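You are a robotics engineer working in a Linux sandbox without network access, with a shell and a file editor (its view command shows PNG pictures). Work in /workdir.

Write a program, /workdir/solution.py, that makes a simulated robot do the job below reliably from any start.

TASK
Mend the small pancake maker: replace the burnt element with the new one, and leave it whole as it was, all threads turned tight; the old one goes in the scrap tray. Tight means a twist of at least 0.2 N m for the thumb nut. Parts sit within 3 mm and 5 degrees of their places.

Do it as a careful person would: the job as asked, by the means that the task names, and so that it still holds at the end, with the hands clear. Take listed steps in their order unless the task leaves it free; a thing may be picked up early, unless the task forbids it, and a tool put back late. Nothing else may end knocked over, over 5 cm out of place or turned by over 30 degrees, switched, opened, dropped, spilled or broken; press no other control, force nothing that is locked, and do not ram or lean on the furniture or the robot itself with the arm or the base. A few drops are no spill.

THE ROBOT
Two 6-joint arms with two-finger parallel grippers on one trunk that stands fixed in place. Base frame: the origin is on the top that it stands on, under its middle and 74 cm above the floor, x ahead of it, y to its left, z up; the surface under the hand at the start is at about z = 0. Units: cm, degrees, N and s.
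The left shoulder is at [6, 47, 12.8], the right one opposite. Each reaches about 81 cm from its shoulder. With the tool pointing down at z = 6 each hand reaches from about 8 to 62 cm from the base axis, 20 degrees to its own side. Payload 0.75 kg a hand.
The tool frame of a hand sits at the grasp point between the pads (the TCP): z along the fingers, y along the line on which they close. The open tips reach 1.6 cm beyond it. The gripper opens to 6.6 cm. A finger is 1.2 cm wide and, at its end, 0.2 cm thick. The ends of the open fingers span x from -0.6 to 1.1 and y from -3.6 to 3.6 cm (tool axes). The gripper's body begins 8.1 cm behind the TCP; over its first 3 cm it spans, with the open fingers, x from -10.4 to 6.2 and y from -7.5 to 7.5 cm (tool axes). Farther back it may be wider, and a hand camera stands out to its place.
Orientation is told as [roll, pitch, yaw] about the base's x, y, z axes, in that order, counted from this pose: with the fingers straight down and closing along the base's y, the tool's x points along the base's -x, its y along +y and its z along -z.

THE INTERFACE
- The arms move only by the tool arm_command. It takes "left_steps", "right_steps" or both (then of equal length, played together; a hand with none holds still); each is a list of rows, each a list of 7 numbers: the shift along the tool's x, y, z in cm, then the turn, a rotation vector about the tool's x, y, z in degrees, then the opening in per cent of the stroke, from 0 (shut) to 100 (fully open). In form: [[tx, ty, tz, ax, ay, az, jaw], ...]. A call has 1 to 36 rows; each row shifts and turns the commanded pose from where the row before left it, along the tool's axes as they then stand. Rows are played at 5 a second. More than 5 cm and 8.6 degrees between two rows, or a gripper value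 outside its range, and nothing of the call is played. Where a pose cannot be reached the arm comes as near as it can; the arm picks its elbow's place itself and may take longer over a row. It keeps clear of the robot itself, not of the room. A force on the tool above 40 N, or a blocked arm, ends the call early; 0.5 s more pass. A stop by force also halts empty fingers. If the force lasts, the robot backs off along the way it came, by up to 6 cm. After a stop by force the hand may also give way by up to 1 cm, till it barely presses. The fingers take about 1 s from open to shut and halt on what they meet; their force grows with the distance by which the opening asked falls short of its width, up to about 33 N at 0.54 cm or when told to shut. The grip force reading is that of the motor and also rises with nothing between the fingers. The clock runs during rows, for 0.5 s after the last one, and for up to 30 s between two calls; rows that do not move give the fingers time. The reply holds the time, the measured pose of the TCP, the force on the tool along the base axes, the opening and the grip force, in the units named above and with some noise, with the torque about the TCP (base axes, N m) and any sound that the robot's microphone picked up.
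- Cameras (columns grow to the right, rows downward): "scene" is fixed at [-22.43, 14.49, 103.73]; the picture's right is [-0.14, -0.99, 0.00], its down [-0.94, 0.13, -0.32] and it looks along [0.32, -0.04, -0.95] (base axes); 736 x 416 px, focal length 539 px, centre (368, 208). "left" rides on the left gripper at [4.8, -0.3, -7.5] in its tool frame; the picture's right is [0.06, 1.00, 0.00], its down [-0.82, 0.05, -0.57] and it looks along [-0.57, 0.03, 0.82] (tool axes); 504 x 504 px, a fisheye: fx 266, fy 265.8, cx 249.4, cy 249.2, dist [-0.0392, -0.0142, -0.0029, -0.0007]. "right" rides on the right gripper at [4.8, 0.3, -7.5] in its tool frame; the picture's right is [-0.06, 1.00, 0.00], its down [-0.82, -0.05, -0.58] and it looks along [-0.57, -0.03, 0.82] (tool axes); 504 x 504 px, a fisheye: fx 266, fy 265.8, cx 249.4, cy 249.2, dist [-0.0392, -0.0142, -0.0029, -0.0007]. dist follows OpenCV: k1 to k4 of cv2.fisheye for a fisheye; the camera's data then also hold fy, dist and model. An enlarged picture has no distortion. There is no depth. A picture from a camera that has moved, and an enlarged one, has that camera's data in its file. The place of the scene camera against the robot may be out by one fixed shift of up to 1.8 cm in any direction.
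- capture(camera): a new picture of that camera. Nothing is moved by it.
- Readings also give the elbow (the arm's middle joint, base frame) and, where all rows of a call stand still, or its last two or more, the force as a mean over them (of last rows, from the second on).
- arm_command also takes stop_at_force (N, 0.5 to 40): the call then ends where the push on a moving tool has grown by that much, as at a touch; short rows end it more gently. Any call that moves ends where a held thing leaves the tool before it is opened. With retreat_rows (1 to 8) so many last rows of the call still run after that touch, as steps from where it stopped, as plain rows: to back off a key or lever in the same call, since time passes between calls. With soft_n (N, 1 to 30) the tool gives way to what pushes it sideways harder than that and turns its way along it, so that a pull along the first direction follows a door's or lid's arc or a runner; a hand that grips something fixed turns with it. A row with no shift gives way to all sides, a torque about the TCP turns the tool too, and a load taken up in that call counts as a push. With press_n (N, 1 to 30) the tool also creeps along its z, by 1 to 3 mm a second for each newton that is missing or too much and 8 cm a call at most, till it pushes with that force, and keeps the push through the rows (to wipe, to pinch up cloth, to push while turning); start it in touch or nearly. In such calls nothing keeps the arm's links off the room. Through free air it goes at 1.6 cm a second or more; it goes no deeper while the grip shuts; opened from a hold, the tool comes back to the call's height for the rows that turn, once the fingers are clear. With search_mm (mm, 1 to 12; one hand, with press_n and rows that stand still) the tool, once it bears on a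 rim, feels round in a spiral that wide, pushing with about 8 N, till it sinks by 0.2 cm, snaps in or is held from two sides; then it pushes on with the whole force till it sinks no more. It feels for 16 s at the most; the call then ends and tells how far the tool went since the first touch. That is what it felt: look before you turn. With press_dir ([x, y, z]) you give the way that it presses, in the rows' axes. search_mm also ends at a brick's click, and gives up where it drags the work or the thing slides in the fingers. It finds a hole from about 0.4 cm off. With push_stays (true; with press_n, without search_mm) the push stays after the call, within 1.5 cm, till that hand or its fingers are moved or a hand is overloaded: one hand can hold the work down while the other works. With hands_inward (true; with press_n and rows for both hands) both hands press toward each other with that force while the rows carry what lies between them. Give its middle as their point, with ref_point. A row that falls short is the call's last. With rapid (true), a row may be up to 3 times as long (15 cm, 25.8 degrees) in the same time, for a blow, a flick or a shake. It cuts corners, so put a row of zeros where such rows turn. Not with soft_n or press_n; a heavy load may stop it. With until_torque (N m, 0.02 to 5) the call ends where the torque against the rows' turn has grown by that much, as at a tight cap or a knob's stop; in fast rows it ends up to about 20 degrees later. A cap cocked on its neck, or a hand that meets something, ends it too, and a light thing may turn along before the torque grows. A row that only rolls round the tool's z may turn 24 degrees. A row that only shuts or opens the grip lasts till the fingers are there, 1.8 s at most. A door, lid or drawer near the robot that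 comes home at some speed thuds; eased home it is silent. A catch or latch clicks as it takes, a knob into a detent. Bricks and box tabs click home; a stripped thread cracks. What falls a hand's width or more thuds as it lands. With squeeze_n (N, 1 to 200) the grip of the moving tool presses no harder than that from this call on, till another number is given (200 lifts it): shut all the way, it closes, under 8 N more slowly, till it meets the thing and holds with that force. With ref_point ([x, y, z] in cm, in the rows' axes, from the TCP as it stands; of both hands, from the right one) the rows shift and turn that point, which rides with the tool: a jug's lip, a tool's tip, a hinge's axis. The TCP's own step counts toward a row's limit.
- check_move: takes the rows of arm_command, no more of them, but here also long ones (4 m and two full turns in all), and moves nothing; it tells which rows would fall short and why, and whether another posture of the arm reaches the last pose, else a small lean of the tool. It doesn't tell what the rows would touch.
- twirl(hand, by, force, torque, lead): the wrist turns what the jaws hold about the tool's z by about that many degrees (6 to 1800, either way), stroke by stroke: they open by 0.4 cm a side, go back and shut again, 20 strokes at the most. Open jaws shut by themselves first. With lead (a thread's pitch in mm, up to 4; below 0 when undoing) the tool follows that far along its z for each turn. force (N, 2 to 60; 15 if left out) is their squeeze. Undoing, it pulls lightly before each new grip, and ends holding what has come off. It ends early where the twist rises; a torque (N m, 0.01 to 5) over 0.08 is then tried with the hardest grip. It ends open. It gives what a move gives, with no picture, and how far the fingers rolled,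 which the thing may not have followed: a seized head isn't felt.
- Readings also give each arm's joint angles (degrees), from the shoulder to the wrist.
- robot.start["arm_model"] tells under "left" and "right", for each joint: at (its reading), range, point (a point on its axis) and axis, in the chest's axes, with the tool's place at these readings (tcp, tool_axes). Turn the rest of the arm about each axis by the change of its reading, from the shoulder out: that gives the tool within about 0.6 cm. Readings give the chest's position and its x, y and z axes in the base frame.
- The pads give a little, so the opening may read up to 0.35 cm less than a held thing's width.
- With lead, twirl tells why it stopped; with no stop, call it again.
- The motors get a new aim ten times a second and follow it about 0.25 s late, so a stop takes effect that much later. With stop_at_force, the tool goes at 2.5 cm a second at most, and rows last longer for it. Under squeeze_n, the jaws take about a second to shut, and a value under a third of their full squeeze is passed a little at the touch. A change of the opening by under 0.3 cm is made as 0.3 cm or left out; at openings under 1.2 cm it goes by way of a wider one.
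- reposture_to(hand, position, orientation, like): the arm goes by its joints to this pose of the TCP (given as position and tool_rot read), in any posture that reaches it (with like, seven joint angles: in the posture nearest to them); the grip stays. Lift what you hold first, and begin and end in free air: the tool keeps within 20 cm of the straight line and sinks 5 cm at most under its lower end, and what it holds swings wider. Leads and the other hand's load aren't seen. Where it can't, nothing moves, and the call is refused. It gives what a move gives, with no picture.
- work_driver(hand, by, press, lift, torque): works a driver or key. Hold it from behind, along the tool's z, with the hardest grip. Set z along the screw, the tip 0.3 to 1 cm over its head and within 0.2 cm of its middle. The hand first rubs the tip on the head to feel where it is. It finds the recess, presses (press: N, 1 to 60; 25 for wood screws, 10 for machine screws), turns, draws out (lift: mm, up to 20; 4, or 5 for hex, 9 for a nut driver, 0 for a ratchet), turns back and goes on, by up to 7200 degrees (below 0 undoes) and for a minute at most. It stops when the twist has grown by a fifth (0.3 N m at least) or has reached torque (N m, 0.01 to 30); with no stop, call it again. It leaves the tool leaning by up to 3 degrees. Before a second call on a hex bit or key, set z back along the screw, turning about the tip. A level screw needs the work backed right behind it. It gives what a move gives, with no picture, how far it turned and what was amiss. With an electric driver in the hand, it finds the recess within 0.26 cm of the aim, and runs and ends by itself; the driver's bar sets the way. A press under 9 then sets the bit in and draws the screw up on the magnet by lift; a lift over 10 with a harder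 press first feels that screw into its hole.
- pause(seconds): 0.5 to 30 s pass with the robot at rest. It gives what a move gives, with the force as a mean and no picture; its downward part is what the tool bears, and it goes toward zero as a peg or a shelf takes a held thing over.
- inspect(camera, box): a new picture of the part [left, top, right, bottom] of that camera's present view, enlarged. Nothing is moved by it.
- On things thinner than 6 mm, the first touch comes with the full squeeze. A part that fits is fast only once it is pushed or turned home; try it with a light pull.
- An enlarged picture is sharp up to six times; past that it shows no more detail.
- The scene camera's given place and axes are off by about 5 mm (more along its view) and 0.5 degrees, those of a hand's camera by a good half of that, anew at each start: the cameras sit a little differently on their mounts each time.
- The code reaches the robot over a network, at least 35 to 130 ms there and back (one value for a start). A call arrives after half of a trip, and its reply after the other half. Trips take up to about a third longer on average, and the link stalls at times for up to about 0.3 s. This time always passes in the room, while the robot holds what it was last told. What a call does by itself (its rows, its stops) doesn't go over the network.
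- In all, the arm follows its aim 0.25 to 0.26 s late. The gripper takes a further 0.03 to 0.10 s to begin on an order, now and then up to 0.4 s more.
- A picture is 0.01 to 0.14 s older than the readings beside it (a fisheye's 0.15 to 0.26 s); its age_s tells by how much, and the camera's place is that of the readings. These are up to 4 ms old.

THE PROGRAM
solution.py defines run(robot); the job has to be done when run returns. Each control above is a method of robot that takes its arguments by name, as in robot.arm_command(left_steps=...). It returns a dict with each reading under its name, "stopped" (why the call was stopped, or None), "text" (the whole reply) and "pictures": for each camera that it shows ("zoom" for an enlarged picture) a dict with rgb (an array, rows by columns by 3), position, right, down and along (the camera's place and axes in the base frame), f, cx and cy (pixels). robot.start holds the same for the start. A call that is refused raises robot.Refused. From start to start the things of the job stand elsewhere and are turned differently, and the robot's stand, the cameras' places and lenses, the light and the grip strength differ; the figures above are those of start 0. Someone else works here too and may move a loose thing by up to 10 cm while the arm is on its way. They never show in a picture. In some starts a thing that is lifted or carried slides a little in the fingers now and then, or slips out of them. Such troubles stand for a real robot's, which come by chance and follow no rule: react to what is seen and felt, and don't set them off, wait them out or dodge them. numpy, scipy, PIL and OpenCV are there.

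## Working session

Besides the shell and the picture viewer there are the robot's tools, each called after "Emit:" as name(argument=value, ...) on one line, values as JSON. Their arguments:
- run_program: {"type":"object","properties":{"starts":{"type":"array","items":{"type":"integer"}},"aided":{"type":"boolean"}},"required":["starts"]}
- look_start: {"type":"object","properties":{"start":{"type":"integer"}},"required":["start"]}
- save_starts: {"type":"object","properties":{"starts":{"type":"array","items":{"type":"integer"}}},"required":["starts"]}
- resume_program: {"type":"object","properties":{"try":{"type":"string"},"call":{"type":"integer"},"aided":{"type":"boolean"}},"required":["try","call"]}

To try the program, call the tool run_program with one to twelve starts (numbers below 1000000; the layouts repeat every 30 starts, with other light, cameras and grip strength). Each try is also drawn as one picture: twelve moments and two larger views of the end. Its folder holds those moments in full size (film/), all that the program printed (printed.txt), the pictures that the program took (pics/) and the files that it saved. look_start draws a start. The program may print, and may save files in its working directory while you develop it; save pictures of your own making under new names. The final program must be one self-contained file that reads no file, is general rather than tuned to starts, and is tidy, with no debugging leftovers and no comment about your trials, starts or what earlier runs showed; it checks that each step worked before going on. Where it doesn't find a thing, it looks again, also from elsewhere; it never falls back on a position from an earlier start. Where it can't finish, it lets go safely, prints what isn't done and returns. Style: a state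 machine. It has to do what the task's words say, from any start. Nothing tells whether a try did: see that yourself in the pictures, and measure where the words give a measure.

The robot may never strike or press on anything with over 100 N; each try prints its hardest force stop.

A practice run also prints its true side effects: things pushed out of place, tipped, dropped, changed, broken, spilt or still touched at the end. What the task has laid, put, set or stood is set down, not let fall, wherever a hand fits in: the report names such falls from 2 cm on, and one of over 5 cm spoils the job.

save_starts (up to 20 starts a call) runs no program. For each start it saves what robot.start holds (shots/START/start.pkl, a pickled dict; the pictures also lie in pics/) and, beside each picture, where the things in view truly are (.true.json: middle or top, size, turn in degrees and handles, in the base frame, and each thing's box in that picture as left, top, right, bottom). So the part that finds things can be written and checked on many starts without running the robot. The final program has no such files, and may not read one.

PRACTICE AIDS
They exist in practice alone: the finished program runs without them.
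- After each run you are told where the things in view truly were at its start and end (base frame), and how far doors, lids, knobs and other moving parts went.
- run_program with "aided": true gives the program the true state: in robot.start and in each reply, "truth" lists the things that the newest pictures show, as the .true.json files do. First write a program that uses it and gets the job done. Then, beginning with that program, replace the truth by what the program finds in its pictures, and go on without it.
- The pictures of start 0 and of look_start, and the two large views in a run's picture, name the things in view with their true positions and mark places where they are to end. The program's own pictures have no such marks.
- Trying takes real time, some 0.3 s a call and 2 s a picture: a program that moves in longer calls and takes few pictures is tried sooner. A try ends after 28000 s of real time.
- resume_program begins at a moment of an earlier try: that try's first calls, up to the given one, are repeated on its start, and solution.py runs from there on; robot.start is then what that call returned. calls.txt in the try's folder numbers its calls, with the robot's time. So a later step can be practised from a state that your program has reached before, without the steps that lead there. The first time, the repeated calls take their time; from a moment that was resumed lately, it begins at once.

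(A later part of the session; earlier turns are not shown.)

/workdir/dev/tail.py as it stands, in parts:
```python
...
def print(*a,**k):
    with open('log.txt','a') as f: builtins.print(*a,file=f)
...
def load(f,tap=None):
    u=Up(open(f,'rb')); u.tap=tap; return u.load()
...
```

```bash
cd /workdir; cat src/p1_view.py
```

```text
# ---------------------------------------------------------------- pictures

# One finger's outline as its camera sees it, in the tool's axes with the jaws shut: back edge, tip, inner edge.
FINGER = np.array([[1.54, 1.33, -1.5], [0.92, -0.06, 1.6], [-0.09, -0.06, 1.6], [-1.36, 0.23, -2.5]])
FINGER_SHADOW = np.array([[2.0, 12, -1.5], [-9, 12, -6], [-9, -4, -6], [-3.2, -4, -6.5], [-2.6, 0.4, -6]])

GRID_STEP = 0.5
GRID = np.stack(np.meshgrid(np.arange(-25, 65, GRID_STEP), np.arange(-60, 70, GRID_STEP), indexing="ij"), axis=-1)


def camera_pose(shot):
    left, _, right = np.linalg.svd(np.column_stack([shot["right"], shot["down"], shot["along"]]))
    return frame(shot["position"], left @ right)


class View:
    """One hand camera picture, with its lens, its place and maps of what each pixel looks like."""

    def __init__(self, shot, pose, table_colour=None):
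        self.pose = pose
        self.focal = np.array([shot["f"], shot.get("fy", shot["f"])])
        self.centre = np.array([shot["cx"], shot["cy"]])
        self.lens = shot["dist"] if shot.get("model") == "fisheye" else None
        self.rgb = cv2.GaussianBlur(shot["rgb"].astype(np.float32), (0, 0), 0.7) + 6
        self.valid = np.ones(self.rgb.shape[:2], np.uint8)
        if self.lens is not None:
            rows, cols = np.indices(self.valid.shape)
            self.valid[np.hypot(cols - self.centre[0], rows - self.centre[1]) > 0.98 * shot["f"]] = 0
        self.valid[:3] = self.valid[-3:] = self.valid[:, :3] = self.valid[:, -3:] = 0
        self.table_colour = self.commonest_green() if table_colour is None else table_colour
        self.maps = self.classify()

    def commonest_green(self):
        """The table's colour, which serves as the white balance."""
        rgb = self.rgb[self.valid > 0][::5]
        rgb = rgb[(rgb[:, 1] > 70) & (rgb.max(axis=1) < 245)]
        chroma = np.log(rgb[:, [0, 2]] / rgb[:, [1]])
        green = (chroma.sum(axis=1) < -0.2) & (chroma[:, 0] < 0.12) & (chroma[:, 1] > -0.5)
        near = np.abs(chroma - np.median(chroma[green], axis=0)).max(axis=1) < 0.06
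        return np.median(rgb[near], axis=0)

    def classify(self):
        ratio = self.rgb / self.table_colour.astype(np.float32)
        warm, blue = np.log(ratio[..., 0] / ratio[..., 1]), np.log(ratio[..., 2] / ratio[..., 1])
        light = ratio.mean(axis=2)
        table = ramp(np.abs(warm), 0.14, 0.05) * ramp(light, 0.3, 0.45)
        sure = (table > 0.9) & (self.valid > 0)
        if sure.sum() > 3000:
            light /= np.median(light[sure])
        grey = ramp(warm, 0.04, 0.15) * ramp(warm, 0.38, 0.27) * ramp(blue, -0.12, -0.02)
        red = ramp(warm, 0.28, 0.6) * ramp(blue, -0.2, -0.08)
        dark = np.maximum(grey * ramp(light, 1.1, 0.7), ramp(light, 0.45, 0.3) * (1 - red))
        return {"table": table, "grey": grey, "red": red, "dark": dark * (1 - 0.4 * ramp(light, 0.35, 0.7)),
                "brown": ramp(warm, 0.19, 0.27) * ramp(warm, 0.5, 0.4) * ramp(blue, -0.22, -0.14) * ramp(light, 1.1, 0.8),
                "yellow": ramp(blue, -0.45, -0.7) * ramp(warm, 0.15, 0.3),
                "card": ramp(blue, -0.14, -0.22) * ramp(warm, 0.3, 0.42) * ramp(light, 0.3, 0.45),
                "pale": np.maximum(grey * ramp(light, 0.5, 0.95), ramp(light, 1.35, 1.6) * ramp(blue, -0.2, -0.1))}

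    def blank_gripper(self, tool, opening):
        hidden = np.zeros_like(self.valid)
        corners = np.r_[FINGER[::-1], FINGER_SHADOW, FINGER[-1:]] + [0, opening / 2, 0]
        for side in (1, -1):
            border = apply(tool, along_path(corners * [1, side, 1], 0.15)[0])
            cv2.fillPoly(hidden, [self.project(border).round().astype(np.int32)], 1)
        self.valid[cv2.dilate(hidden, np.ones((5, 5), np.uint8)) > 0] = 0

    def project(self, points):
        points = apply(inverse(self.pose), points)
        if self.lens is None:
            return points[..., :2] / np.maximum(points[..., 2:], 1e-3) * self.focal + self.centre
        radius = np.hypot(points[..., 0], points[..., 1]) + 1e-9
        angle = np.minimum(np.arctan2(radius, points[..., 2]), 1.5)
        bent = angle * (1 + sum(k * angle ** (2 * i + 2) for i, k in enumerate(self.lens)))
        return points[..., :2] * (bent / radius)[..., None] * self.focal + self.centre

    @staticmethod
    def read(image, pixels):
        """The picture's or a map's values at an array of pixels; zero outside."""
        grid = np.ascontiguousarray(pixels.reshape(-1, pixels.shape[-2], 2), np.float32)
        values = cv2.remap(image, grid, None, cv2.INTER_LINEAR)
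        return values.reshape(pixels.shape[:-1] + image.shape[2:])

    def from_above(self, look, height):
        """A map laid on the table's grid at some height, and which cells are in good view."""
        points = np.dstack([GRID, np.full(GRID.shape[:2], height)])
        pixels = self.project(points)
        steep = unit(self.pose[:3, 3] - points)[..., 2] > 0.4
        return self.read(self.maps[look], pixels), (self.read(self.valid, pixels) > 0) & steep


# ---------------------------------------------------------------- solids, of which the models are made

def along_path(corners, step):
    """Evenly spread points on a path of straight pieces, and the path's direction at each."""
    corners = np.asarray(corners, float)
    ends = np.r_[0, np.cumsum(np.linalg.norm(np.diff(corners, axis=0), axis=1))]
    count = max(1, round(ends[-1] / step))
    places = (np.arange(count) + 0.5) * ends[-1] / count
    points = np.column_stack([np.interp(places, ends, corners[:, i]) for i in range(3)])
    return points, unit(np.diff(corners, axis=0))[np.searchsorted(ends, places) - 1]


def arc(x, y, z, radius, start=0.0, end=360.0):
    angles = np.radians(np.linspace(start, end, 73))
    return np.column_stack([x + radius * np.cos(angles), y + radius * np.sin(angles), np.full(73, z)])


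def slab(eye, rays, low, high):
    """Where rays enter and leave the space between two values, axis by axis."""
    rays = np.where(np.abs(rays) < 1e-9, 1e-9, rays)
    first, second = (low - eye) / rays, (high - eye) / rays
    return np.minimum(first, second), np.maximum(first, second)


class Box:
    def __init__(self, look, x, y, size, heights, fillet=0.0, step=0.35):
        self.look, self.fillet = look, fillet
        self.low = np.array([x - size[0] / 2, y - size[1] / 2, heights[0]]) + fillet
        self.high = np.array([x + size[0] / 2, y + size[1] / 2, heights[1]]) - fillet
        ends = np.array([self.low, self.high])
        corners = [(i, j, k) for i in (0, 1) for j in (0, 1) for k in (0, 1)]
        self.lines = [along_path([ends[a, (0, 1, 2)], ends[b, (0, 1, 2)]], step) for a in corners for b in corners
                      if a < b and np.abs(np.subtract(a, b)).sum() == 1]

    def edges(self, eye):
        return self.lines

    def hit(self, eye, rays, core):
        inset = 0.01 if core else -self.fillet
        enter, leave = slab(eye, rays, self.low + inset, self.high - inset)
        enter, leave = enter.max(axis=1), leave.min(axis=1)
        return np.where((enter < leave) & (enter > 0), enter, np.inf)


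class Drum:
    """An upright cylinder, hollow if it has a bore."""

    def __init__(self, look, x, y, radius, heights, bore=0.0, step=0.5):
        self.look, self.fillet, self.step = look, 0.0, step
        self.middle, self.radius, self.heights, self.bore = np.array([x, y]), radius, heights, bore
        self.lines = [along_path(arc(x, y, z, r), min(step, r / 2)) for z in heights for r in (radius, bore) if r]

    def edges(self, eye):
        toward = eye[:2] - self.middle
        spread = math.acos(min(1.0, self.radius / (length(toward) + 1e-9)))
        angles = math.atan2(toward[1], toward[0]) + np.array([-spread, spread])
        feet = self.middle + self.radius * np.column_stack([np.cos(angles), np.sin(angles)])
        return self.lines + [along_path([[*foot, z] for z in self.heights], self.step) for foot in feet]

    def within(self, eye, rays, radius):
        offset = eye[:2] - self.middle
        square = (rays[:, :2] ** 2).sum(axis=1) + 1e-12
        middle = -(rays[:, :2] @ offset) / square
        reach = middle ** 2 - (offset @ offset - radius ** 2) / square
        half = np.sign(reach) * np.sqrt(np.abs(reach))
        return middle - half, middle + half

    def hit(self, eye, rays, core):
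        top, bottom = slab(eye[2], rays[:, 2], self.heights[0] + 0.01, self.heights[1] - 0.01)
        enter, leave = self.within(eye, rays, self.radius - 0.015)
        enter, leave = np.maximum(enter, top), np.minimum(leave, bottom)
        if self.bore:
            near, far = self.within(eye, rays, self.bore + 0.015)
            enter = np.where((near < enter) & (enter < far), far, enter)
        return np.where((enter < leave) & (enter > 0), enter, np.inf)


class Strap(Box):
    """A flat box with upright holes through it."""

    def __init__(self, look, size, heights, holes, radius):
        super().__init__(look, 0, 0, size, heights, step=0.25)
        self.holes = [Drum(look, x, y, radius, heights, step=0.2) for x, y in holes]
        self.lines += [line for hole in self.holes for line in hole.lines]

    def hit(self, eye, rays, core):
        depth = super().hit(eye, rays, core)
        top, bottom = slab(eye[2], rays[:, 2], self.low[2] + 0.01, self.high[2] - 0.01)
        for hole in self.holes:
            near, far = hole.within(eye, rays, hole.radius + 0.015)
            depth = np.where((near < top) & (top < far), np.where(far < bottom, far, np.inf), depth)
        return depth


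class Tube:
    def __init__(self, look, path, radius, step=0.4):
        self.look, self.fillet = look, radius
        self.lines = [along_path(path, step)]

    def edges(self, eye):
        return self.lines

    def hit(self, eye, rays, core):
        offsets = self.lines[0][0] - eye
        depth = rays @ offsets.T
        inside = (offsets ** 2).sum(axis=1) - depth ** 2 < (1.2 * self.fillet) ** 2
        return np.where(inside, depth + 2 * self.fillet * core, np.inf).min(axis=1)


def first_hit(bodies, eye, rays, core=False):
    """How far each ray gets, and the look of what it meets; bodies are pairs of solids and a pose."""
    depths, looks = [np.full(len(rays), 1e6)], [""]
    for solids, pose in bodies:
        local_eye, local_rays = apply(inverse(pose), eye), rays @ pose[:3, :3]
        depths += [solid.hit(local_eye, local_rays, core) for solid in solids]
        looks += [solid.look for solid in solids]
    return np.min(depths, axis=0), np.array(looks)[np.argmin(depths, axis=0)]


class Part:
    """A rigid thing made of solids; those without a look only hide what is behind them.

    blob (look, radius, point) is the patch by which it is spotted, rests are the ways it may lie.
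    """

    def __init__(self, name, solids, middle, blob=None, rests=(np.eye(4),), slack=(2, 2, 0.4, 1, 1, 6), least=40, share=0.55,
                 faint=False):
        self.name, self.solids, self.middle = name, solids, np.array(middle, float)
        self.blob, self.rests, self.slack = blob, rests, slack
        self.least, self.share, self.faint = least, share, faint

    def outline(self, eye, others=()):
        """The edges seen from a point: places, outward directions and looks, all in the part's own axes."""
        pieces = [(*line, solid) for solid in self.solids if solid.look for line in solid.edges(eye)]
        points, tangents = (np.vstack([piece[i] for piece in pieces] * 2) for i in (0, 1))
        looks = np.array([piece[2].look for piece in pieces for _ in piece[0]] * 2)
        fillets = np.array([piece[2].fillet for piece in pieces for _ in piece[0]] * 2)[:, None]
        tangents[len(points) // 2:] *= -1
        outward = unit(np.cross(tangents, points - eye))
        distance = np.linalg.norm(points - eye, axis=1)
        bodies = [(self.solids, np.eye(4)), *others]
        margin = 0.008 * distance[:, None]
        seen = first_hit(bodies, eye, unit(points - eye), core=True)[0] > distance - 0.05
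        seen &= first_hit(bodies, eye, unit(points - 0.5 * margin * outward - eye))[1] == looks
        depth, beyond = first_hit(bodies, eye, unit(points + (1.42 * fillets + margin) * outward - eye))
        seen &= (beyond != looks) & (depth > distance - 1.0)
        return (points + fillets * outward)[seen], outward[seen], looks[seen]


class OpenFingers:
    """The outline of both open fingers, in the tool's axes."""
    middle, slack, least, share, faint = np.array([4.8, 0, -7.5]), (0.3,) * 6, 30, 0.4, False

    def __init__(self, opening):
        self.paths = [along_path((FINGER + [0, opening / 2, 0]) * [1, side, 1], 0.2) for side in (1, -1)]

    def outline(self, eye, others=()):
        points = np.vstack([path for path, _ in self.paths])
        tangents = np.vstack([self.paths[0][1], -self.paths[1][1]])
        return points, unit(np.cross(points - eye, tangents)), np.array(["dark"] * len(points))


# ---------------------------------------------------------------- finding parts in pictures

WIDE, NEAR, CLOSE = (24, 16, 11, 7, 4, 2.5), (12, 8, 5, 3, 2.5), (6, 4, 2.5)


def find_edges(view, pixels, normals, looks, reach, faint):
    """For each point the offset along its normal at which its look ends, and how clearly it does.

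    With faint, a step in brightness counts a little even where the look goes on.
    """
    offsets = np.arange(-reach - 2, reach + 2.1, 0.5)
    lines = pixels[:, None] + offsets[:, None] * normals[:, None]
    share = np.zeros(lines.shape[:2], np.float32)
    for look in set(looks):
        share[looks == look] = view.read(view.maps[look], lines[looks == look])
    colours = view.read(view.rgb, lines)
    usable = view.read(view.valid, lines) > 0
    slope = np.linalg.norm(colours[:, 5:-3] - colours[:, 3:-5], axis=2)
    step = faint * share[:, :-8] * ramp(slope / colours[:, 4:-4].sum(axis=2).clip(100), 0.005, 0.03)
    drop = np.maximum(share[:, :-8] - share[:, 8:], 0.4 * step) * usable[:, :-8] * usable[:, 8:]
    score = drop * np.sqrt(slope) * (1 - 0.5 * (offsets[4:-4] / reach) ** 2)
    best = np.clip(score.argmax(axis=1), 2, score.shape[1] - 3)
    rows = np.arange(len(best))[:, None]
    window = best[:, None] + np.arange(-2, 3)
    weights = slope[rows, window] ** 3 + 1e-6
    found = (offsets[4:-4][window] * weights).sum(axis=1) / weights.sum(axis=1)
    return found, drop[rows[:, 0], best], usable[:, len(offsets) // 2]


class Fit:
    """A fitted pose, with the share and the number of outline points matched and the pose's uncertainty."""

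    def __init__(self, part, pose, share=0.0, count=0, information=None):
        self.pose, self.share, self.count, self.information = pose, share, count, information
        self.good = share > part.share and count >= part.least
        self.merit = share * share * count


def fit(views, part, guess, reaches=NEAR, slack=None, others=()):
    """Moves a part from a guessed pose until its outline lies on the edges in the pictures.

    slack holds how far the guess may be off: three shifts and three turns in the part's own axes.
    """
    slack, change = np.asarray(part.slack if slack is None else slack, float), np.zeros(6)
    pivot = frame(part.middle)

    def posed(values):
        return guess @ pivot @ frame(values[:3], turn(values[3:])) @ inverse(pivot)

    def misses(values):
        at = posed(values)
        return np.concatenate([((v.project(apply(at, p)) - q) * n).sum(axis=1) for v, p, q, n, _ in matches])

    for reach in reaches:
        matches, in_view, pose = [], 0, posed(change)
        nearby = [(other.solids, inverse(pose) @ place) for other, place in others]
        for view in views:
            points, outward, looks = part.outline(apply(inverse(pose), view.pose[:3, 3]), nearby)
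            if len(points):
                pixels = view.project(apply(pose, points))
                normals = unit(view.project(apply(pose, points + 0.02 * outward)) - pixels)
                found, clarity, usable = find_edges(view, pixels, normals, looks, reach, part.faint and reach < 7)
                clear = clarity > 0.2
                in_view += usable.sum()
                matches.append((view, points[clear], (pixels + found[:, None] * normals)[clear], normals[clear],
                                ramp(clarity[clear], 0, 0.6)))
        if sum(len(match[1]) for match in matches) < 8:
            return Fit(part, pose)
        clarity = np.concatenate([match[4] for match in matches])
        miss = misses(change)
        slopes = np.column_stack([(misses(change + 0.01 * axis) - miss) / 0.01 for axis in np.eye(6)])
        step = np.zeros(6)
        for scale in np.geomspace(reach, max(0.8, reach / 5), 6):
            weights = clarity / (1 + ((miss + slopes @ step) / scale) ** 2) ** 2 / max(1.5, reach / 2) ** 2
            information = slopes.T @ (weights[:, None] * slopes) + np.diag(slack ** -2)
            step = -np.linalg.solve(information, slopes.T @ (weights * miss) + change / slack ** 2)
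        change = change + step
    count = int((np.abs(miss + slopes @ step) < 1.5).sum())
    return Fit(part, posed(change), count / in_view, count, information)


def blobs(view, look, radius, height, region, most=4):
    """The middles of the patches of a look and a size that stand out from their surroundings."""
    values, seen = view.from_above(look, height)
    span = int(1.6 * radius / GRID_STEP) + 4
    distance = np.hypot(*np.mgrid[-span:span + 1, -span:span + 1]) * GRID_STEP
    means = []
    for mask in (distance <= radius, (distance > 1.2 * radius + 0.8) & (distance <= 1.5 * radius + 1.8)):
        kernel = (mask / mask.sum()).astype(np.float32)
        cover = cv2.filter2D(seen.astype(np.float32), -1, kernel)
        means.append(cv2.filter2D(values * seen, -1, kernel) / np.maximum(cover, 0.6))
    contrast, middles = (means[0] - means[1]) * region, []
    while len(middles) < most and contrast.max() > 0.2:
        middles.append(GRID[np.unravel_index(contrast.argmax(), contrast.shape)])
        contrast[np.linalg.norm(GRID - middles[-1], axis=2) < radius + 2] = 0
    return middles


def around(pose, radius):
    """The cells of the table's grid near a pose."""
    return np.linalg.norm(GRID - pose[:2, 3], axis=2) < radius


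def search(view, part, region=True, slack=None):
    """Looks for a part anywhere in a region of the table; gives the best fit, or None."""
    look, radius, height = part.blob
    points, outward, looks = part.outline(part.middle + 40 * UP)
    probes = np.stack([points - 0.3 * outward, points + 0.8 * outward])[:, ::2]
    maps = {name: cv2.GaussianBlur(view.maps[name] * view.valid, (0, 0), 2.0) for name in set(looks)}
    nudges = [(0, 0), (0.5, 0), (-0.5, 0), (0, 0.5), (0, -0.5)]
    fits = []
    for middle in blobs(view, look, radius, height, region):
        poses = np.array([flat(*(middle + nudge), 0, yaw) @ rest
                          for rest in part.rests for yaw in range(0, 360, 12) for nudge in nudges])
        pixels = view.project(np.einsum("nij,spj->nspi", poses[:, :3, :3], probes) + poses[:, None, None, :3, 3])
        score = np.zeros(len(poses))
        for name, image in maps.items():
            values = view.read(image, pixels[:, :, looks[::2] == name])
            score += (values[:, 0] - values[:, 1]).sum(axis=1)
        for _ in range(3):
            best = poses[score.argmax()]
            fits.append(fit([view], part, best, WIDE[1:], slack))
            score[np.einsum("nij,ij->n", poses[:, :3, :3], best[:3, :3]) > 2.8] = -np.inf
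    return max((found for found in fits if found.good), key=lambda found: found.merit, default=None)
```

```bash
cd /workdir; cat dev/tail.py; cat build.py; ls runs/050_start140/ runs/050_start140/pics | tail -n 40 | tr '\n' ' '
```

```text
# ---- dev tail
import pickle,time,glob,os,sys,traceback,io
np.set_printoptions(precision=2,suppress=True,linewidth=200)
import builtins
T0=time.time()
def print(*a,**k):
    with open('log.txt','a') as f: builtins.print(*a,file=f)
def P6(p): return np.r_[p[:3,3],turn_of(p[:3,:3])]
def T6(p): return np.r_[p[:3,3],turn_of(p[:3,:3]@DOWN)]
class Tap:
    def __init__(s,robot,n=0): s.r=robot; s.start=robot.start; s.n=n; s.truth={}; s.t=robot.start.get('t',0); s.last=robot.start; s.note(robot.start)
    def note(s,r):
        k={}
        for t in r.get('truth') or []:
            if 'centre' in t: k.setdefault(t['name'],[]).append(t)
        s.truth.update(k)
    def __getattr__(s,name):
        f=getattr(s.r,name)
        def g(**k):
            if time.time()-T0>float(DEV.get('real',1600)) or s.t>1100: print('TIME GUARD'); raise Halt
            try: r=f(**k)
            except s.r.Refused as e: print('REFUSED',name,e); raise Halt
            s.n+=1; s.note(r); s.t=r.get('t',s.t)
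            if 'left_position' in r:
                s.last=r
                extra=[l for l in r['text'].split('\n') if any(w in l for w in('heard','reach','short','clear of'))]
                if DEV.get("v")=="1" or r.get('stopped') or extra:
                    hs=[h for h in HANDS if k.get(h+'_steps') or k.get('hand')==h] or HANDS
                    print(f'   [{s.n} {s.t:.1f}]',name,max(len(k.get(h+'_steps',[])) for h in HANDS),{a:b for a,b in k.items() if 'steps' not in a},*[f"{h[0]}:{r[h+'_position']} F{r[h+'_ft_force']} M{r[h+'_moment']} o{r[h+'_opening']}" for h in hs],(r.get('stopped') or '')[:90],[e[:110] for e in extra] or '')
                if name in('twirl',) or 'search_mm' in k or 'until_torque' in k and DEV.get('v'): print('      ',[l for l in r['text'].split('\n') if not l.startswith(('left_','right_','chest','t:'))])
            return r
        return g if callable(f) and name!='Refused' else f
def _named(): return {k:v for k,v in globals().items() if isinstance(v,Part)}
class Pk(pickle.Pickler):
    def persistent_id(s,o):
        if isinstance(o,Tap): return 'robot'
        if isinstance(o,Part): return next((k for k,v in _named().items() if v is o),None)
        if isinstance(o,type) and globals().get(o.__name__) is o and o.__module__==Part.__module__: return 'class '+o.__name__
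class Up(pickle.Unpickler):
    def persistent_load(s,i): return s.tap if i=='robot' else globals()[i.split()[-1]]
def dump(o,f):
    with open(f,'wb') as fh: Pk(fh).dump(o)
def load(f,tap=None):
    u=Up(open(f,'rb')); u.tap=tap; return u.load()
TAP=None; FITS=[]
def tr(*names,fresh=True):
    if fresh: TAP.capture(camera='scene')
    for n,ts in TAP.truth.items():
        if any(a in n for a in names):
            for t in ts: print('      TRUE',n,t['centre'],'yaw',t['yaw'],'tilt',t['tilt'],{k:v for k,v in t.items() if k not in('name','centre','yaw','tilt','size','box','foot_top_z')} or '')
def draw(view,items,k=2):
    im=cv2.resize(np.clip(view.rgb-6,0,255).astype(np.uint8)[...,::-1]*(0.7+0.3*(view.valid[...,None]>0)).astype(np.float32),None,fx=k,fy=k,interpolation=cv2.INTER_CUBIC).clip(0,255).astype(np.uint8)
    im=np.ascontiguousarray(im)
    for model,pose,o in items:
        P,O,L=model.outline(apply(inverse(pose),view.pose[:3,3]),[(a.solids,inverse(pose)@b) for a,b in o])
        if not len(P): continue
        px=view.project(apply(pose,P)); n=unit(view.project(apply(pose,P+.02*O))-px); f,c,u=find_edges(view,px,n,L,2.5,model.faint)
        for p,ff,cc,uu in zip(px,f,c,u):
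            if uu: cv2.circle(im,tuple(int(v) for v in ((p+.5)*k-.5)*16),20,(0,255,0) if cc>.2 and abs(ff)<1.5 else (255,0,255),-1,cv2.LINE_AA,4)
    return im
_fit,_search,_depth=fit,search,[0]
def _report(kind,views,part,f,others=()):
    name=next((k for k,v in _named().items() if v is part),type(part).__name__)
    if f is None: print(f'   ({TAP.n}) {kind} {name}: none'); return
    print(f'   ({TAP.n}) {kind} {name}: {P6(f.pose)} mid {apply(f.pose,part.middle)} share {f.share:.2f} n {f.count}'+('' if f.good else ' BAD'))
    if DEV.get('draw','1')=='1':
        os.makedirs('fits',exist_ok=True); FITS.append(0)
        cv2.imwrite(f'fits/{TAP.n:03d}_{len(FITS):03d}_{name}.jpg',draw(views[-1],[(part,f.pose,others)]),[1,85])
def fit(views,part,guess,reaches=NEAR,slack=None,others=()):
    f=_fit(views,part,guess,reaches,slack,others)
    if not _depth[0] and TAP: _report('fit',views,part,f,others)
    return f
def search(view,part,*a,**k):
    _depth[0]+=1
    try: f=_search(view,part,*a,**k)
    finally: _depth[0]-=1
    if TAP: _report('search',[view],part,f)
    return f
def show(job,*hs):
    for h in hs or HANDS: a=job.arms[h]; print('     ',TAP.n,h,T6(a.pose),'F',a.force,'M',a.moment,'o',a.opening)
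def mapimg(job,f='map.png'):
    ims=[]
    for d in(job.room.table,job.room.air):
        im=np.where(d[...,None]>0,np.uint8([90,160,90]),np.uint8([40,40,40])).astype(np.uint8); im=cv2.resize(im,None,fx=3,fy=3,interpolation=0)
        for (x,y,r) in job.taken(): cv2.circle(im,(int((y+60)*6),int((x+25)*6)),int(r*6),(0,255,255),1)
        ims.append(im[::-1,::-1])
    cv2.imwrite(f,np.hstack(ims))
class Halt(BaseException): pass
def _wrap(state):
    f=getattr(Job,state)
    def g(job):
        print(f'== {state} at call {TAP.n} t {TAP.t:.0f} real {time.time()-T0:.0f}'); dump((job,state),f'ck_{TAP.n:03d}_{state}.pkl')
        job.nrec=getattr(job,'nrec',0)+(state=='recover')
        if state=='recover' and TAP.truth: tr('maker','plate','nut','element','tray')
        if DEV.get('stop')==state or job.nrec>int(DEV.get('rec',6)): raise Halt
        nxt=f(job)
        if state=='plan_places': mapimg(job); print('plate place',P6(job.plate_place),[P6(p)[:2] for p in job.nut_places.values()])
        return nxt
    setattr(Job,state,g)
for _s in ['recover']+[x for v in STAGES.values() for x in v]: _wrap(_s)
def _after(cls,name,h):
    f=getattr(cls,name)
    def g(s,*a,**k):
        r=f(s,*a,**k); h(s,r,*a); return r
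    setattr(cls,name,g)
_after(Job,'plan_move',lambda s,r,*a: print('plan',r[0],T6(r[1]),P6(r[2])))
_after(Job,'watch_plate',lambda s,r,*a: print('holes',r.ravel()))
_after(Job,'see_nuts',lambda s,r,*a: print('nut heights',np.array(list(r.values())),np.array(list(s.threaded.values()))))
_after(Job,'twist',lambda s,r,h,*a: print('twist',h,round(r),s.arms[h].moment[2],s.tight))
_after(Job,'let_down',lambda s,r,h,pl,hs: print('down',hs,r,P6(inverse(pl)@s.arms[h].pose@s.loads[h].grip),s.arms[h].force))
_after(Job,'press_home',lambda s,r: print('pressed',r,s.heard,[a.force for a in s.arms.values()]))
_after(Job,'lift_plate',lambda s,r: TAP.truth and tr('plate','maker'))
_after(Rig,'nudge',lambda s,r,sh: print('nudged',*[f'{h[0]} {T6(s.arms[h].pose)[:3]} Fz {s.arms[h].force[2]}' for h in sh]))
def run(robot):
    global TAP
    if 'ck' in DEV:
        f=glob.glob('/workdir/runs/%03d_*/ck_*%s*.pkl'%(int(DEV['ck'].split(':')[0]),DEV['ck'].split(':')[1]))[0]
        TAP=Tap(robot,int(os.path.basename(f)[3:6])); job,state=load(f,TAP); print('resumed',f); job.__dict__.setdefault('heard',''); job.__dict__.setdefault('lost',[])
        if 'left_position' in robot.start:
            for a in job.arms.values(): a.update(robot.start); a.upper_arm=length(a.points[2]-a.shoulder)
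    else: TAP=Tap(robot); job,state=Job(TAP),'survey'
    t0=time.time()
    import threading; w=threading.Timer(float(DEV.get('real',1600))+100,lambda: os._exit(3)); w.daemon=True; w.start()
    try: job.run(DEV.get('state',state))
    except Halt: pass
    except Exception: print(traceback.format_exc()); builtins.print(traceback.format_exc()[-400:])
    builtins.print('END',TAP.n); print('END call',TAP.n,'t',TAP.t,'real',round(time.time()-t0))
import sys,glob
src=''.join(open(f).read() for f in sorted(glob.glob('/workdir/src/p*.py')))
if len(sys.argv)>1:
    src+='\n\nDEV='+repr(dict(a.split('=') for a in sys.argv[1:] if '=' in a))+'\n'+open('/workdir/dev/tail.py').read()
    for a in sys.argv[1:]:
        if a.endswith('.py'): src+='\n'+open(a).read()
compile(src,'solution.py','exec')
open('/workdir/solution.py','w').write(src); print('built',src.count('\n'),'lines')
275_right.json 275_right.png 277_left.json 277_left.png 278_right.json 278_right.png 283_left.json 283_left.png 284_right.json 284_right.png 289_left.json 289_left.png 290_right.json 290_right.png 296_scene.json 296_scene.png 300_left.json 300_left.png 302_scene.json 302_scene.png 306_left.json 306_left.png 308_scene.json 308_scene.png 312_left.json 312_left.png 314_scene.json 314_scene.png 318_left.json 318_left.png 320_scene.json 320_scene.png 324_left.json 324_left.png 326_scene.json 326_scene.png 330_left.json 330_left.png 332_scene.json 332_scene.png 
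```

```bash
cd /workdir; python3 - <<'E'
import cv2,json,numpy as np
d='runs/050_start140/pics/'
import glob
print(sorted(glob.glob(d+'2[89]*.png')+glob.glob(d+'30*.png')))
a=cv2.imread(d+'300_left.png'); b=cv2.imread(d+'289_left.png'); s=cv2.imread(d+'296_scene.png')
cv2.imwrite('/tmp/a.png',np.vstack([np.hstack([a,b]),cv2.copyMakeBorder(s,0,0,0,1008-736,0)]))
t=json.load(open(glob.glob('shots/*/pics/*scene*.true.json')[0]))
print([x for x in (t if isinstance(t,list) else t.get('things',t)) if 'nut' in str(x)][:1])
E
grep -n -i "slid\|slip" runs/04[89]*/log.txt runs/050*/log.txt | cut -c1-150 | head; grep -h "left the tool" runs/04[5-9]*/log.txt runs/050*/log.txt | grep '^   \[' | cut -c1-230
```

```text
['runs/050_start140/pics/283_left.png', 'runs/050_start140/pics/284_right.png', 'runs/050_start140/pics/289_left.png', 'runs/050_start140/pics/290_right.png', 'runs/050_start140/pics/296_scene.png', 'runs/050_start140/pics/300_left.png', 'runs/050_start140/pics/302_scene.png', 'runs/050_start140/pics/306_left.png', 'runs/050_start140/pics/308_scene.png']
[{'name': 'thumb nut', 'centre': [32.0, 6.4, 6.0], 'size': [2.6, 2.6, 2.2], 'yaw': -90.0, 'tilt': 0, 'foot_top_z': [4.9, 7.1], 'box': [323, 151, 334, 163]}]
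   [108 200.5] arm_command 20 {} l:[30.94, 15.37, 8.74] F[0.5, 0.9, -5.2] M[-0.01, 0.03, 0.0] o2.32 r:[31.95, -4.37, 9.66] F[0.8, 1.4, 0.4] M[-0.13, 0.07, 0.02] o0.0 stopped in row 7 (right hand): the held thing left the tool; the
   [485 987.5] arm_command 19 {} l:[25.29, 14.08, 9.67] F[0.0, -1.0, 0.5] M[0.07, 0.1, 0.02] o0.0 r:[27.95, -5.24, 8.49] F[-0.2, -0.3, -6.6] M[0.04, -0.19, -0.01] o2.3 stopped in row 6 (left hand): the held thing left the tool; th
   [513 1039.3] arm_command 19 {} l:[24.61, 14.15, 8.53] F[0.4, -0.5, -8.3] M[-0.01, -0.04, 0.01] o2.38 r:[28.02, -5.44, 9.35] F[0.4, -0.2, 0.0] M[0.08, -0.08, 0.01] o0.0 stopped in row 5 (right hand): the held thing left the tool
   [951 1980.0] arm_command 17 {} l:[20.4, 6.79, 8.47] F[-0.8, 1.4, -7.8] M[-0.25, -0.07, -0.03] o2.33 r:[28.06, -11.84, 9.55] F[-0.1, 0.3, 0.3] M[0.01, -0.05, -0.02] o0.0 stopped in row 7 (right hand): the held thing left the too
   [1767 3827.3] arm_command 17 {} l:[19.34, -4.81, 9.32] F[0.8, -4.2, 1.6] M[0.09, 0.01, -0.02] o0.0 r:[34.78, -17.96, 8.67] F[0.6, 0.4, -4.8] M[0.11, 0.04, 0.02] o2.33 stopped in row 6 (left hand): the held thing left the tool; 
   [2117 4635.8] arm_command 17 {} l:[20.95, -7.28, 9.26] F[0.5, -0.7, -12.8] M[0.29, 0.48, 0.07] o2.33 r:[37.71, -19.22, 9.41] F[-0.9, -0.9, -1.5] M[0.12, -0.03, -0.05] o0.0 stopped in row 6 (right hand): the held thing left the 
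   [232 457.3] arm_command 20 {} l:[25.38, 18.46, 9.03] F[1.7, -0.7, -3.7] M[-0.08, 0.07, -0.05] o2.29 r:[26.27, -1.45, 9.13] F[1.2, 2.2, 1.3] M[-0.12, 0.01, 0.0] o0.0 stopped in row 7 (right hand): the held thing left the tool; t
   [923 1949.3] arm_command 18 {} l:[19.71, 4.83, 9.73] F[0.1, 0.8, -0.3] M[-0.09, 0.01, -0.01] o0.0 r:[23.39, -14.53, 8.76] F[-0.4, 1.2, -5.7] M[-0.02, -0.03, -0.06] o2.31 stopped in row 7 (left hand): the held thing left the too
   [1887 4184.5] arm_command 18 {} l:[20.15, -4.01, 10.01] F[-0.6, 1.5, -0.4] M[0.0, -0.02, 0.0] o0.0 stopped in row 4 (left hand): the held thing left the tool; the commanded pose is now the  
   [85 148.2] arm_command 20 {} l:[27.14, 21.97, 10.09] F[0.8, 0.0, 0.8] M[0.14, 0.06, -0.01] o0.0 r:[26.65, 0.62, 8.6] F[0.4, -1.0, -6.1] M[0.13, -0.07, -0.04] o2.34 stopped in row 6 (left hand): the held thing left the tool; the
   [362 744.3] arm_command 19 {} l:[26.06, 16.56, 9.92] F[1.6, 0.0, -0.2] M[0.03, 0.1, 0.04] o0.0 r:[27.81, -4.7, 8.59] F[-0.5, -2.6, -4.1] M[0.16, -0.4, 0.01] o2.31 stopped in row 7 (left hand): the held thing left the tool; the 
   [80 149.9] arm_command 16 {} l:[25.96, 31.68, 8.22] F[-2.6, 0.6, -0.3] M[-0.04, -0.08, 0.06] o0.0 stopped in row 8 (left hand): the held thing left the tool; the commanded pose is now the  
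   [82 150.7] arm_command 21 {} l:[18.33, 29.69, 8.07] F[2.2, -0.7, -0.7] M[0.02, 0.09, -0.04] o0.0 stopped in row 8 (left hand): the held thing left the tool; the commanded pose is now the  
   [76 146.2] arm_command 18 {} l:[33.13, 24.43, 8.29] F[-1.2, -0.1, 0.3] M[0.05, -0.01, -0.03] o0.0 stopped in row 9 (left hand): the held thing left the tool; the commanded pose is now the  
   [167 303.5] arm_command 9 {} l:[31.53, 24.42, 7.03] F[0.8, -0.2, 1.6] M[0.06, 0.05, 0.0] o0.0 stopped in row 5 (left hand): the held thing left the tool; the commanded pose is now the  
   [190 343.6] arm_command 36 {} l:[26.57, 15.34, 8.72] F[0.5, -0.4, -0.4] M[-0.02, 0.06, -0.01] o0.0 r:[32.73, -6.05, 13.01] F[-1.4, -2.5, -0.8] M[0.1, -0.04, 0.0] o6.6 stopped in row 30 (left hand): the held thing left the tool;
   [204 375.5] arm_command 19 {} l:[20.69, 25.43, 11.01] F[-0.6, 0.1, 0.3] M[-0.04, -0.08, -0.01] o0.0 r:[18.48, -8.78, 14.03] F[-0.4, -1.2, -0.2] M[0.08, 0.0, 0.05] o6.61 stopped in row 13 (left hand): the held thing left the too
   [223 402.9] arm_command 7 {} l:[16.29, 32.66, 3.68] F[0.2, -0.9, -1.6] M[-0.02, -0.13, -0.02] o0.0 stopped in row 7 (left hand): the held thing left the tool; the commanded pose is now the  
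   [167 291.9] arm_command 16 {} l:[26.13, 20.92, 10.86] F[0.3, 0.0, 0.2] M[-0.01, 0.03, 0.0] o0.0 r:[22.63, -9.09, 13.31] F[-0.5, -0.5, -0.5] M[0.09, -0.02, -0.03] o5.51 stopped in row 12 (left hand): the held thing left the tool
   [101 197.6] arm_command 9 {} r:[30.98, 5.98, 6.88] F[0.1, 0.2, -1.7] M[0.09, -0.01, 0.04] o1.16 stopped in row 7 (right hand): the held thing left the tool; the commanded pose is now the 
   [260 435.8] arm_command 27 {} l:[31.35, 25.68, 10.48] F[0.8, -0.4, 1.2] M[0.05, 0.09, -0.01] o0.0 r:[22.97, -21.89, 15.12] F[0.2, 0.9, 0.6] M[-0.08, 0.02, 0.0] o5.51 stopped in row 7 (left hand): the held thing left the tool; t
   [279 461.8] arm_command 8 {} l:[29.99, 29.01, 8.7] F[0.7, 0.0, -1.8] M[-0.1, -0.07, 0.0] o0.0 stopped in row 8 (left hand): the held thing left the tool; the commanded pose is now the  
   [164 312.0] arm_command 9 {} l:[25.25, 33.31, 6.74] F[-2.6, 1.1, -0.5] M[0.0, -0.09, 0.03] o0.0 stopped in row 5 (left hand): the held thing left the tool; the commanded pose is now the  
   [234 417.6] arm_command 8 {} l:[25.06, 33.33, 7.66] F[-0.1, 0.8, -2.4] M[-0.07, -0.06, -0.02] o0.0 stopped in row 5 (left hand): the held thing left the tool; the commanded pose is now the  
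   [219 408.4] arm_command 8 {} l:[10.86, 23.26, 9.47] F[0.7, -0.5, -1.8] M[-0.08, -0.09, 0.04] o0.0 stopped in row 8 (left hand): the held thing left the tool; the commanded pose is now the  
   [235 433.3] arm_command 11 {} l:[10.94, 24.45, 4.71] F[-1.0, -0.7, -2.2] M[-0.04, 0.0, 0.03] o0.0 stopped in row 7 (left hand): the held thing left the tool; the commanded pose is now the  
   [260 455.4] arm_command 14 {} l:[20.48, 27.06, 9.54] F[-2.2, 1.7, -1.1] M[0.03, 0.01, -0.01] o0.0 r:[18.88, 0.06, 9.25] F[0.7, 2.1, 1.5] M[-0.12, 0.07, -0.01] o2.3 stopped in row 9 (left hand): the held thing left the tool; the
```

View /tmp/a.png

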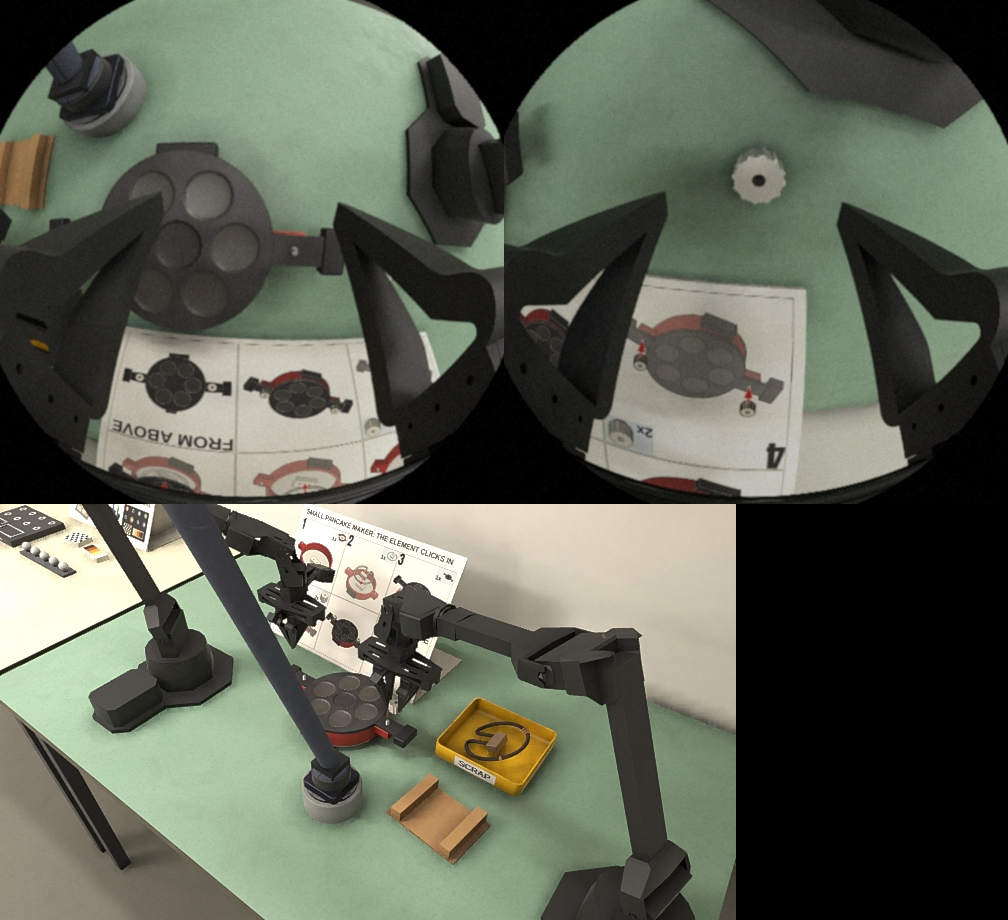

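```bash
cd /workdir; ls runs/050_start140/fits | grep -n "NUT" | tr '\n' ' '; ls runs/050_start140/pics/*.png | head -24 | tr '\n' ' '; python3 - <<'E'
import cv2,glob,numpy as np
fs=sorted(glob.glob('/workdir/runs/050_start140/pics/*left.png'))[:6]
cv2.imwrite('/tmp/a.png',np.vstack([np.hstack([cv2.imread(f) for f in fs[i:i+3]]) for i in (0,3)]))
E
```

```text
28:018_028_NUT.jpg 30:019_030_NUT.jpg 31:052_031_NUT.jpg 33:053_033_NUT.jpg 94:254_094_NUT.jpg 95:255_095_NUT.jpg runs/050_start140/pics/000_left.png runs/050_start140/pics/000_right.png runs/050_start140/pics/000_scene.png runs/050_start140/pics/002_scene.png runs/050_start140/pics/003_left.png runs/050_start140/pics/004_right.png runs/050_start140/pics/006_scene.png runs/050_start140/pics/007_left.png runs/050_start140/pics/008_right.png runs/050_start140/pics/010_scene.png runs/050_start140/pics/011_left.png runs/050_start140/pics/012_right.png runs/050_start140/pics/014_scene.png runs/050_start140/pics/015_left.png runs/050_start140/pics/016_right.png runs/050_start140/pics/019_left.png runs/050_start140/pics/020_right.png runs/050_start140/pics/067_left.png runs/050_start140/pics/068_right.png runs/050_start140/pics/076_left.png runs/050_start140/pics/077_right.png runs/050_start140/pics/086_left.png runs/050_start140/pics/093_scene.png runs/050_start140/pics/094_left.png 
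```

View /tmp/a.png

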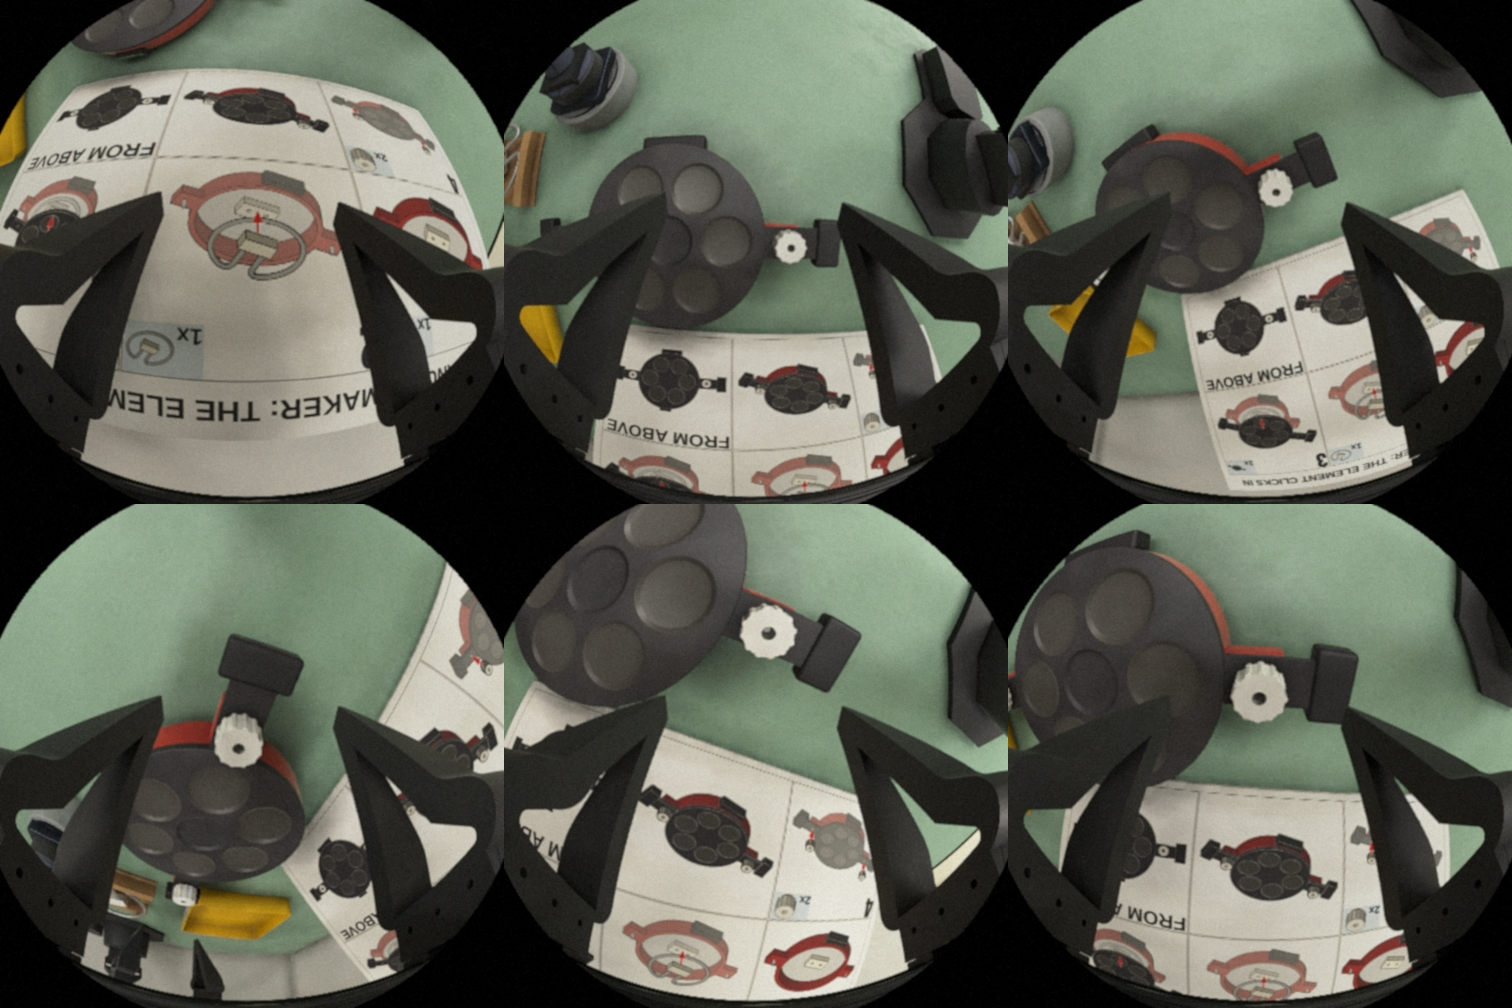

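```bash
cd /workdir; grep -n "TRUE thumb nut" runs/*/log.txt | grep -v "tilt [0-9] " | awk -F: '{k=$1; if(c[k]++<2) print}' | cut -c1-140; ls runs/049_start140/fits | tail -n 8; ls runs/049_start140/pics/*.png | tail -n 24 | xargs -n1 basename | tr '\n' ' '
```

```text
runs/046_start100/log.txt:85:      TRUE thumb nut [32.1, 19.1, 1.2] yaw -33.0 tilt 90 
runs/046_start100/log.txt:121:      TRUE thumb nut [20.4, 2.6, 1.2] yaw -76.0 tilt 90 
runs/046_start101/log.txt:90:      TRUE thumb nut [26.8, -2.8, 1.2] yaw -123.0 tilt 90 
runs/046_start101/log.txt:99:      TRUE thumb nut [26.8, -2.8, 1.2] yaw -123.0 tilt 90 
runs/046_start102/log.txt:86:      TRUE thumb nut [41.9, 18.8, 1.2] yaw -174.0 tilt 90 
runs/046_start102/log.txt:87:      TRUE thumb nut [35.6, -3.9, 1.1] yaw 162.0 tilt 180 
runs/046_start103/log.txt:85:      TRUE thumb nut [30.9, 22.3, 1.2] yaw 59.0 tilt 90 
runs/046_start103/log.txt:86:      TRUE thumb nut [27.5, 2.7, 6.2] yaw -3.0 tilt 90 
runs/049_start140/log.txt:139:      TRUE thumb nut [18.1, 43.4, 1.2] yaw 147.0 tilt 90 
runs/049_start140/log.txt:155:      TRUE thumb nut [18.1, 43.4, 1.2] yaw 147.0 tilt 90 
runs/050_start140/log.txt:184:      TRUE thumb nut [19.9, 33.7, 1.2] yaw -120.0 tilt 90 
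256_097_PLATE_HELD.jpg
261_098_NUT.jpg
261_099_NUT.jpg
292_100_NUT.jpg
292_101_NUT.jpg
323_102_NUT.jpg
323_103_NUT.jpg
336_104_NUT.jpg
324_right.png 325_scene.png 329_left.png 332_left.png 334_left.png 336_left.png 338_left.png 340_left.png 343_left.png 346_right.png 348_right.png 350_right.png 352_right.png 354_right.png 356_right.png 357_scene.png 361_left.png 364_left.png 366_left.png 368_left.png 370_left.png 372_left.png 374_left.png 375_scene.png 
```

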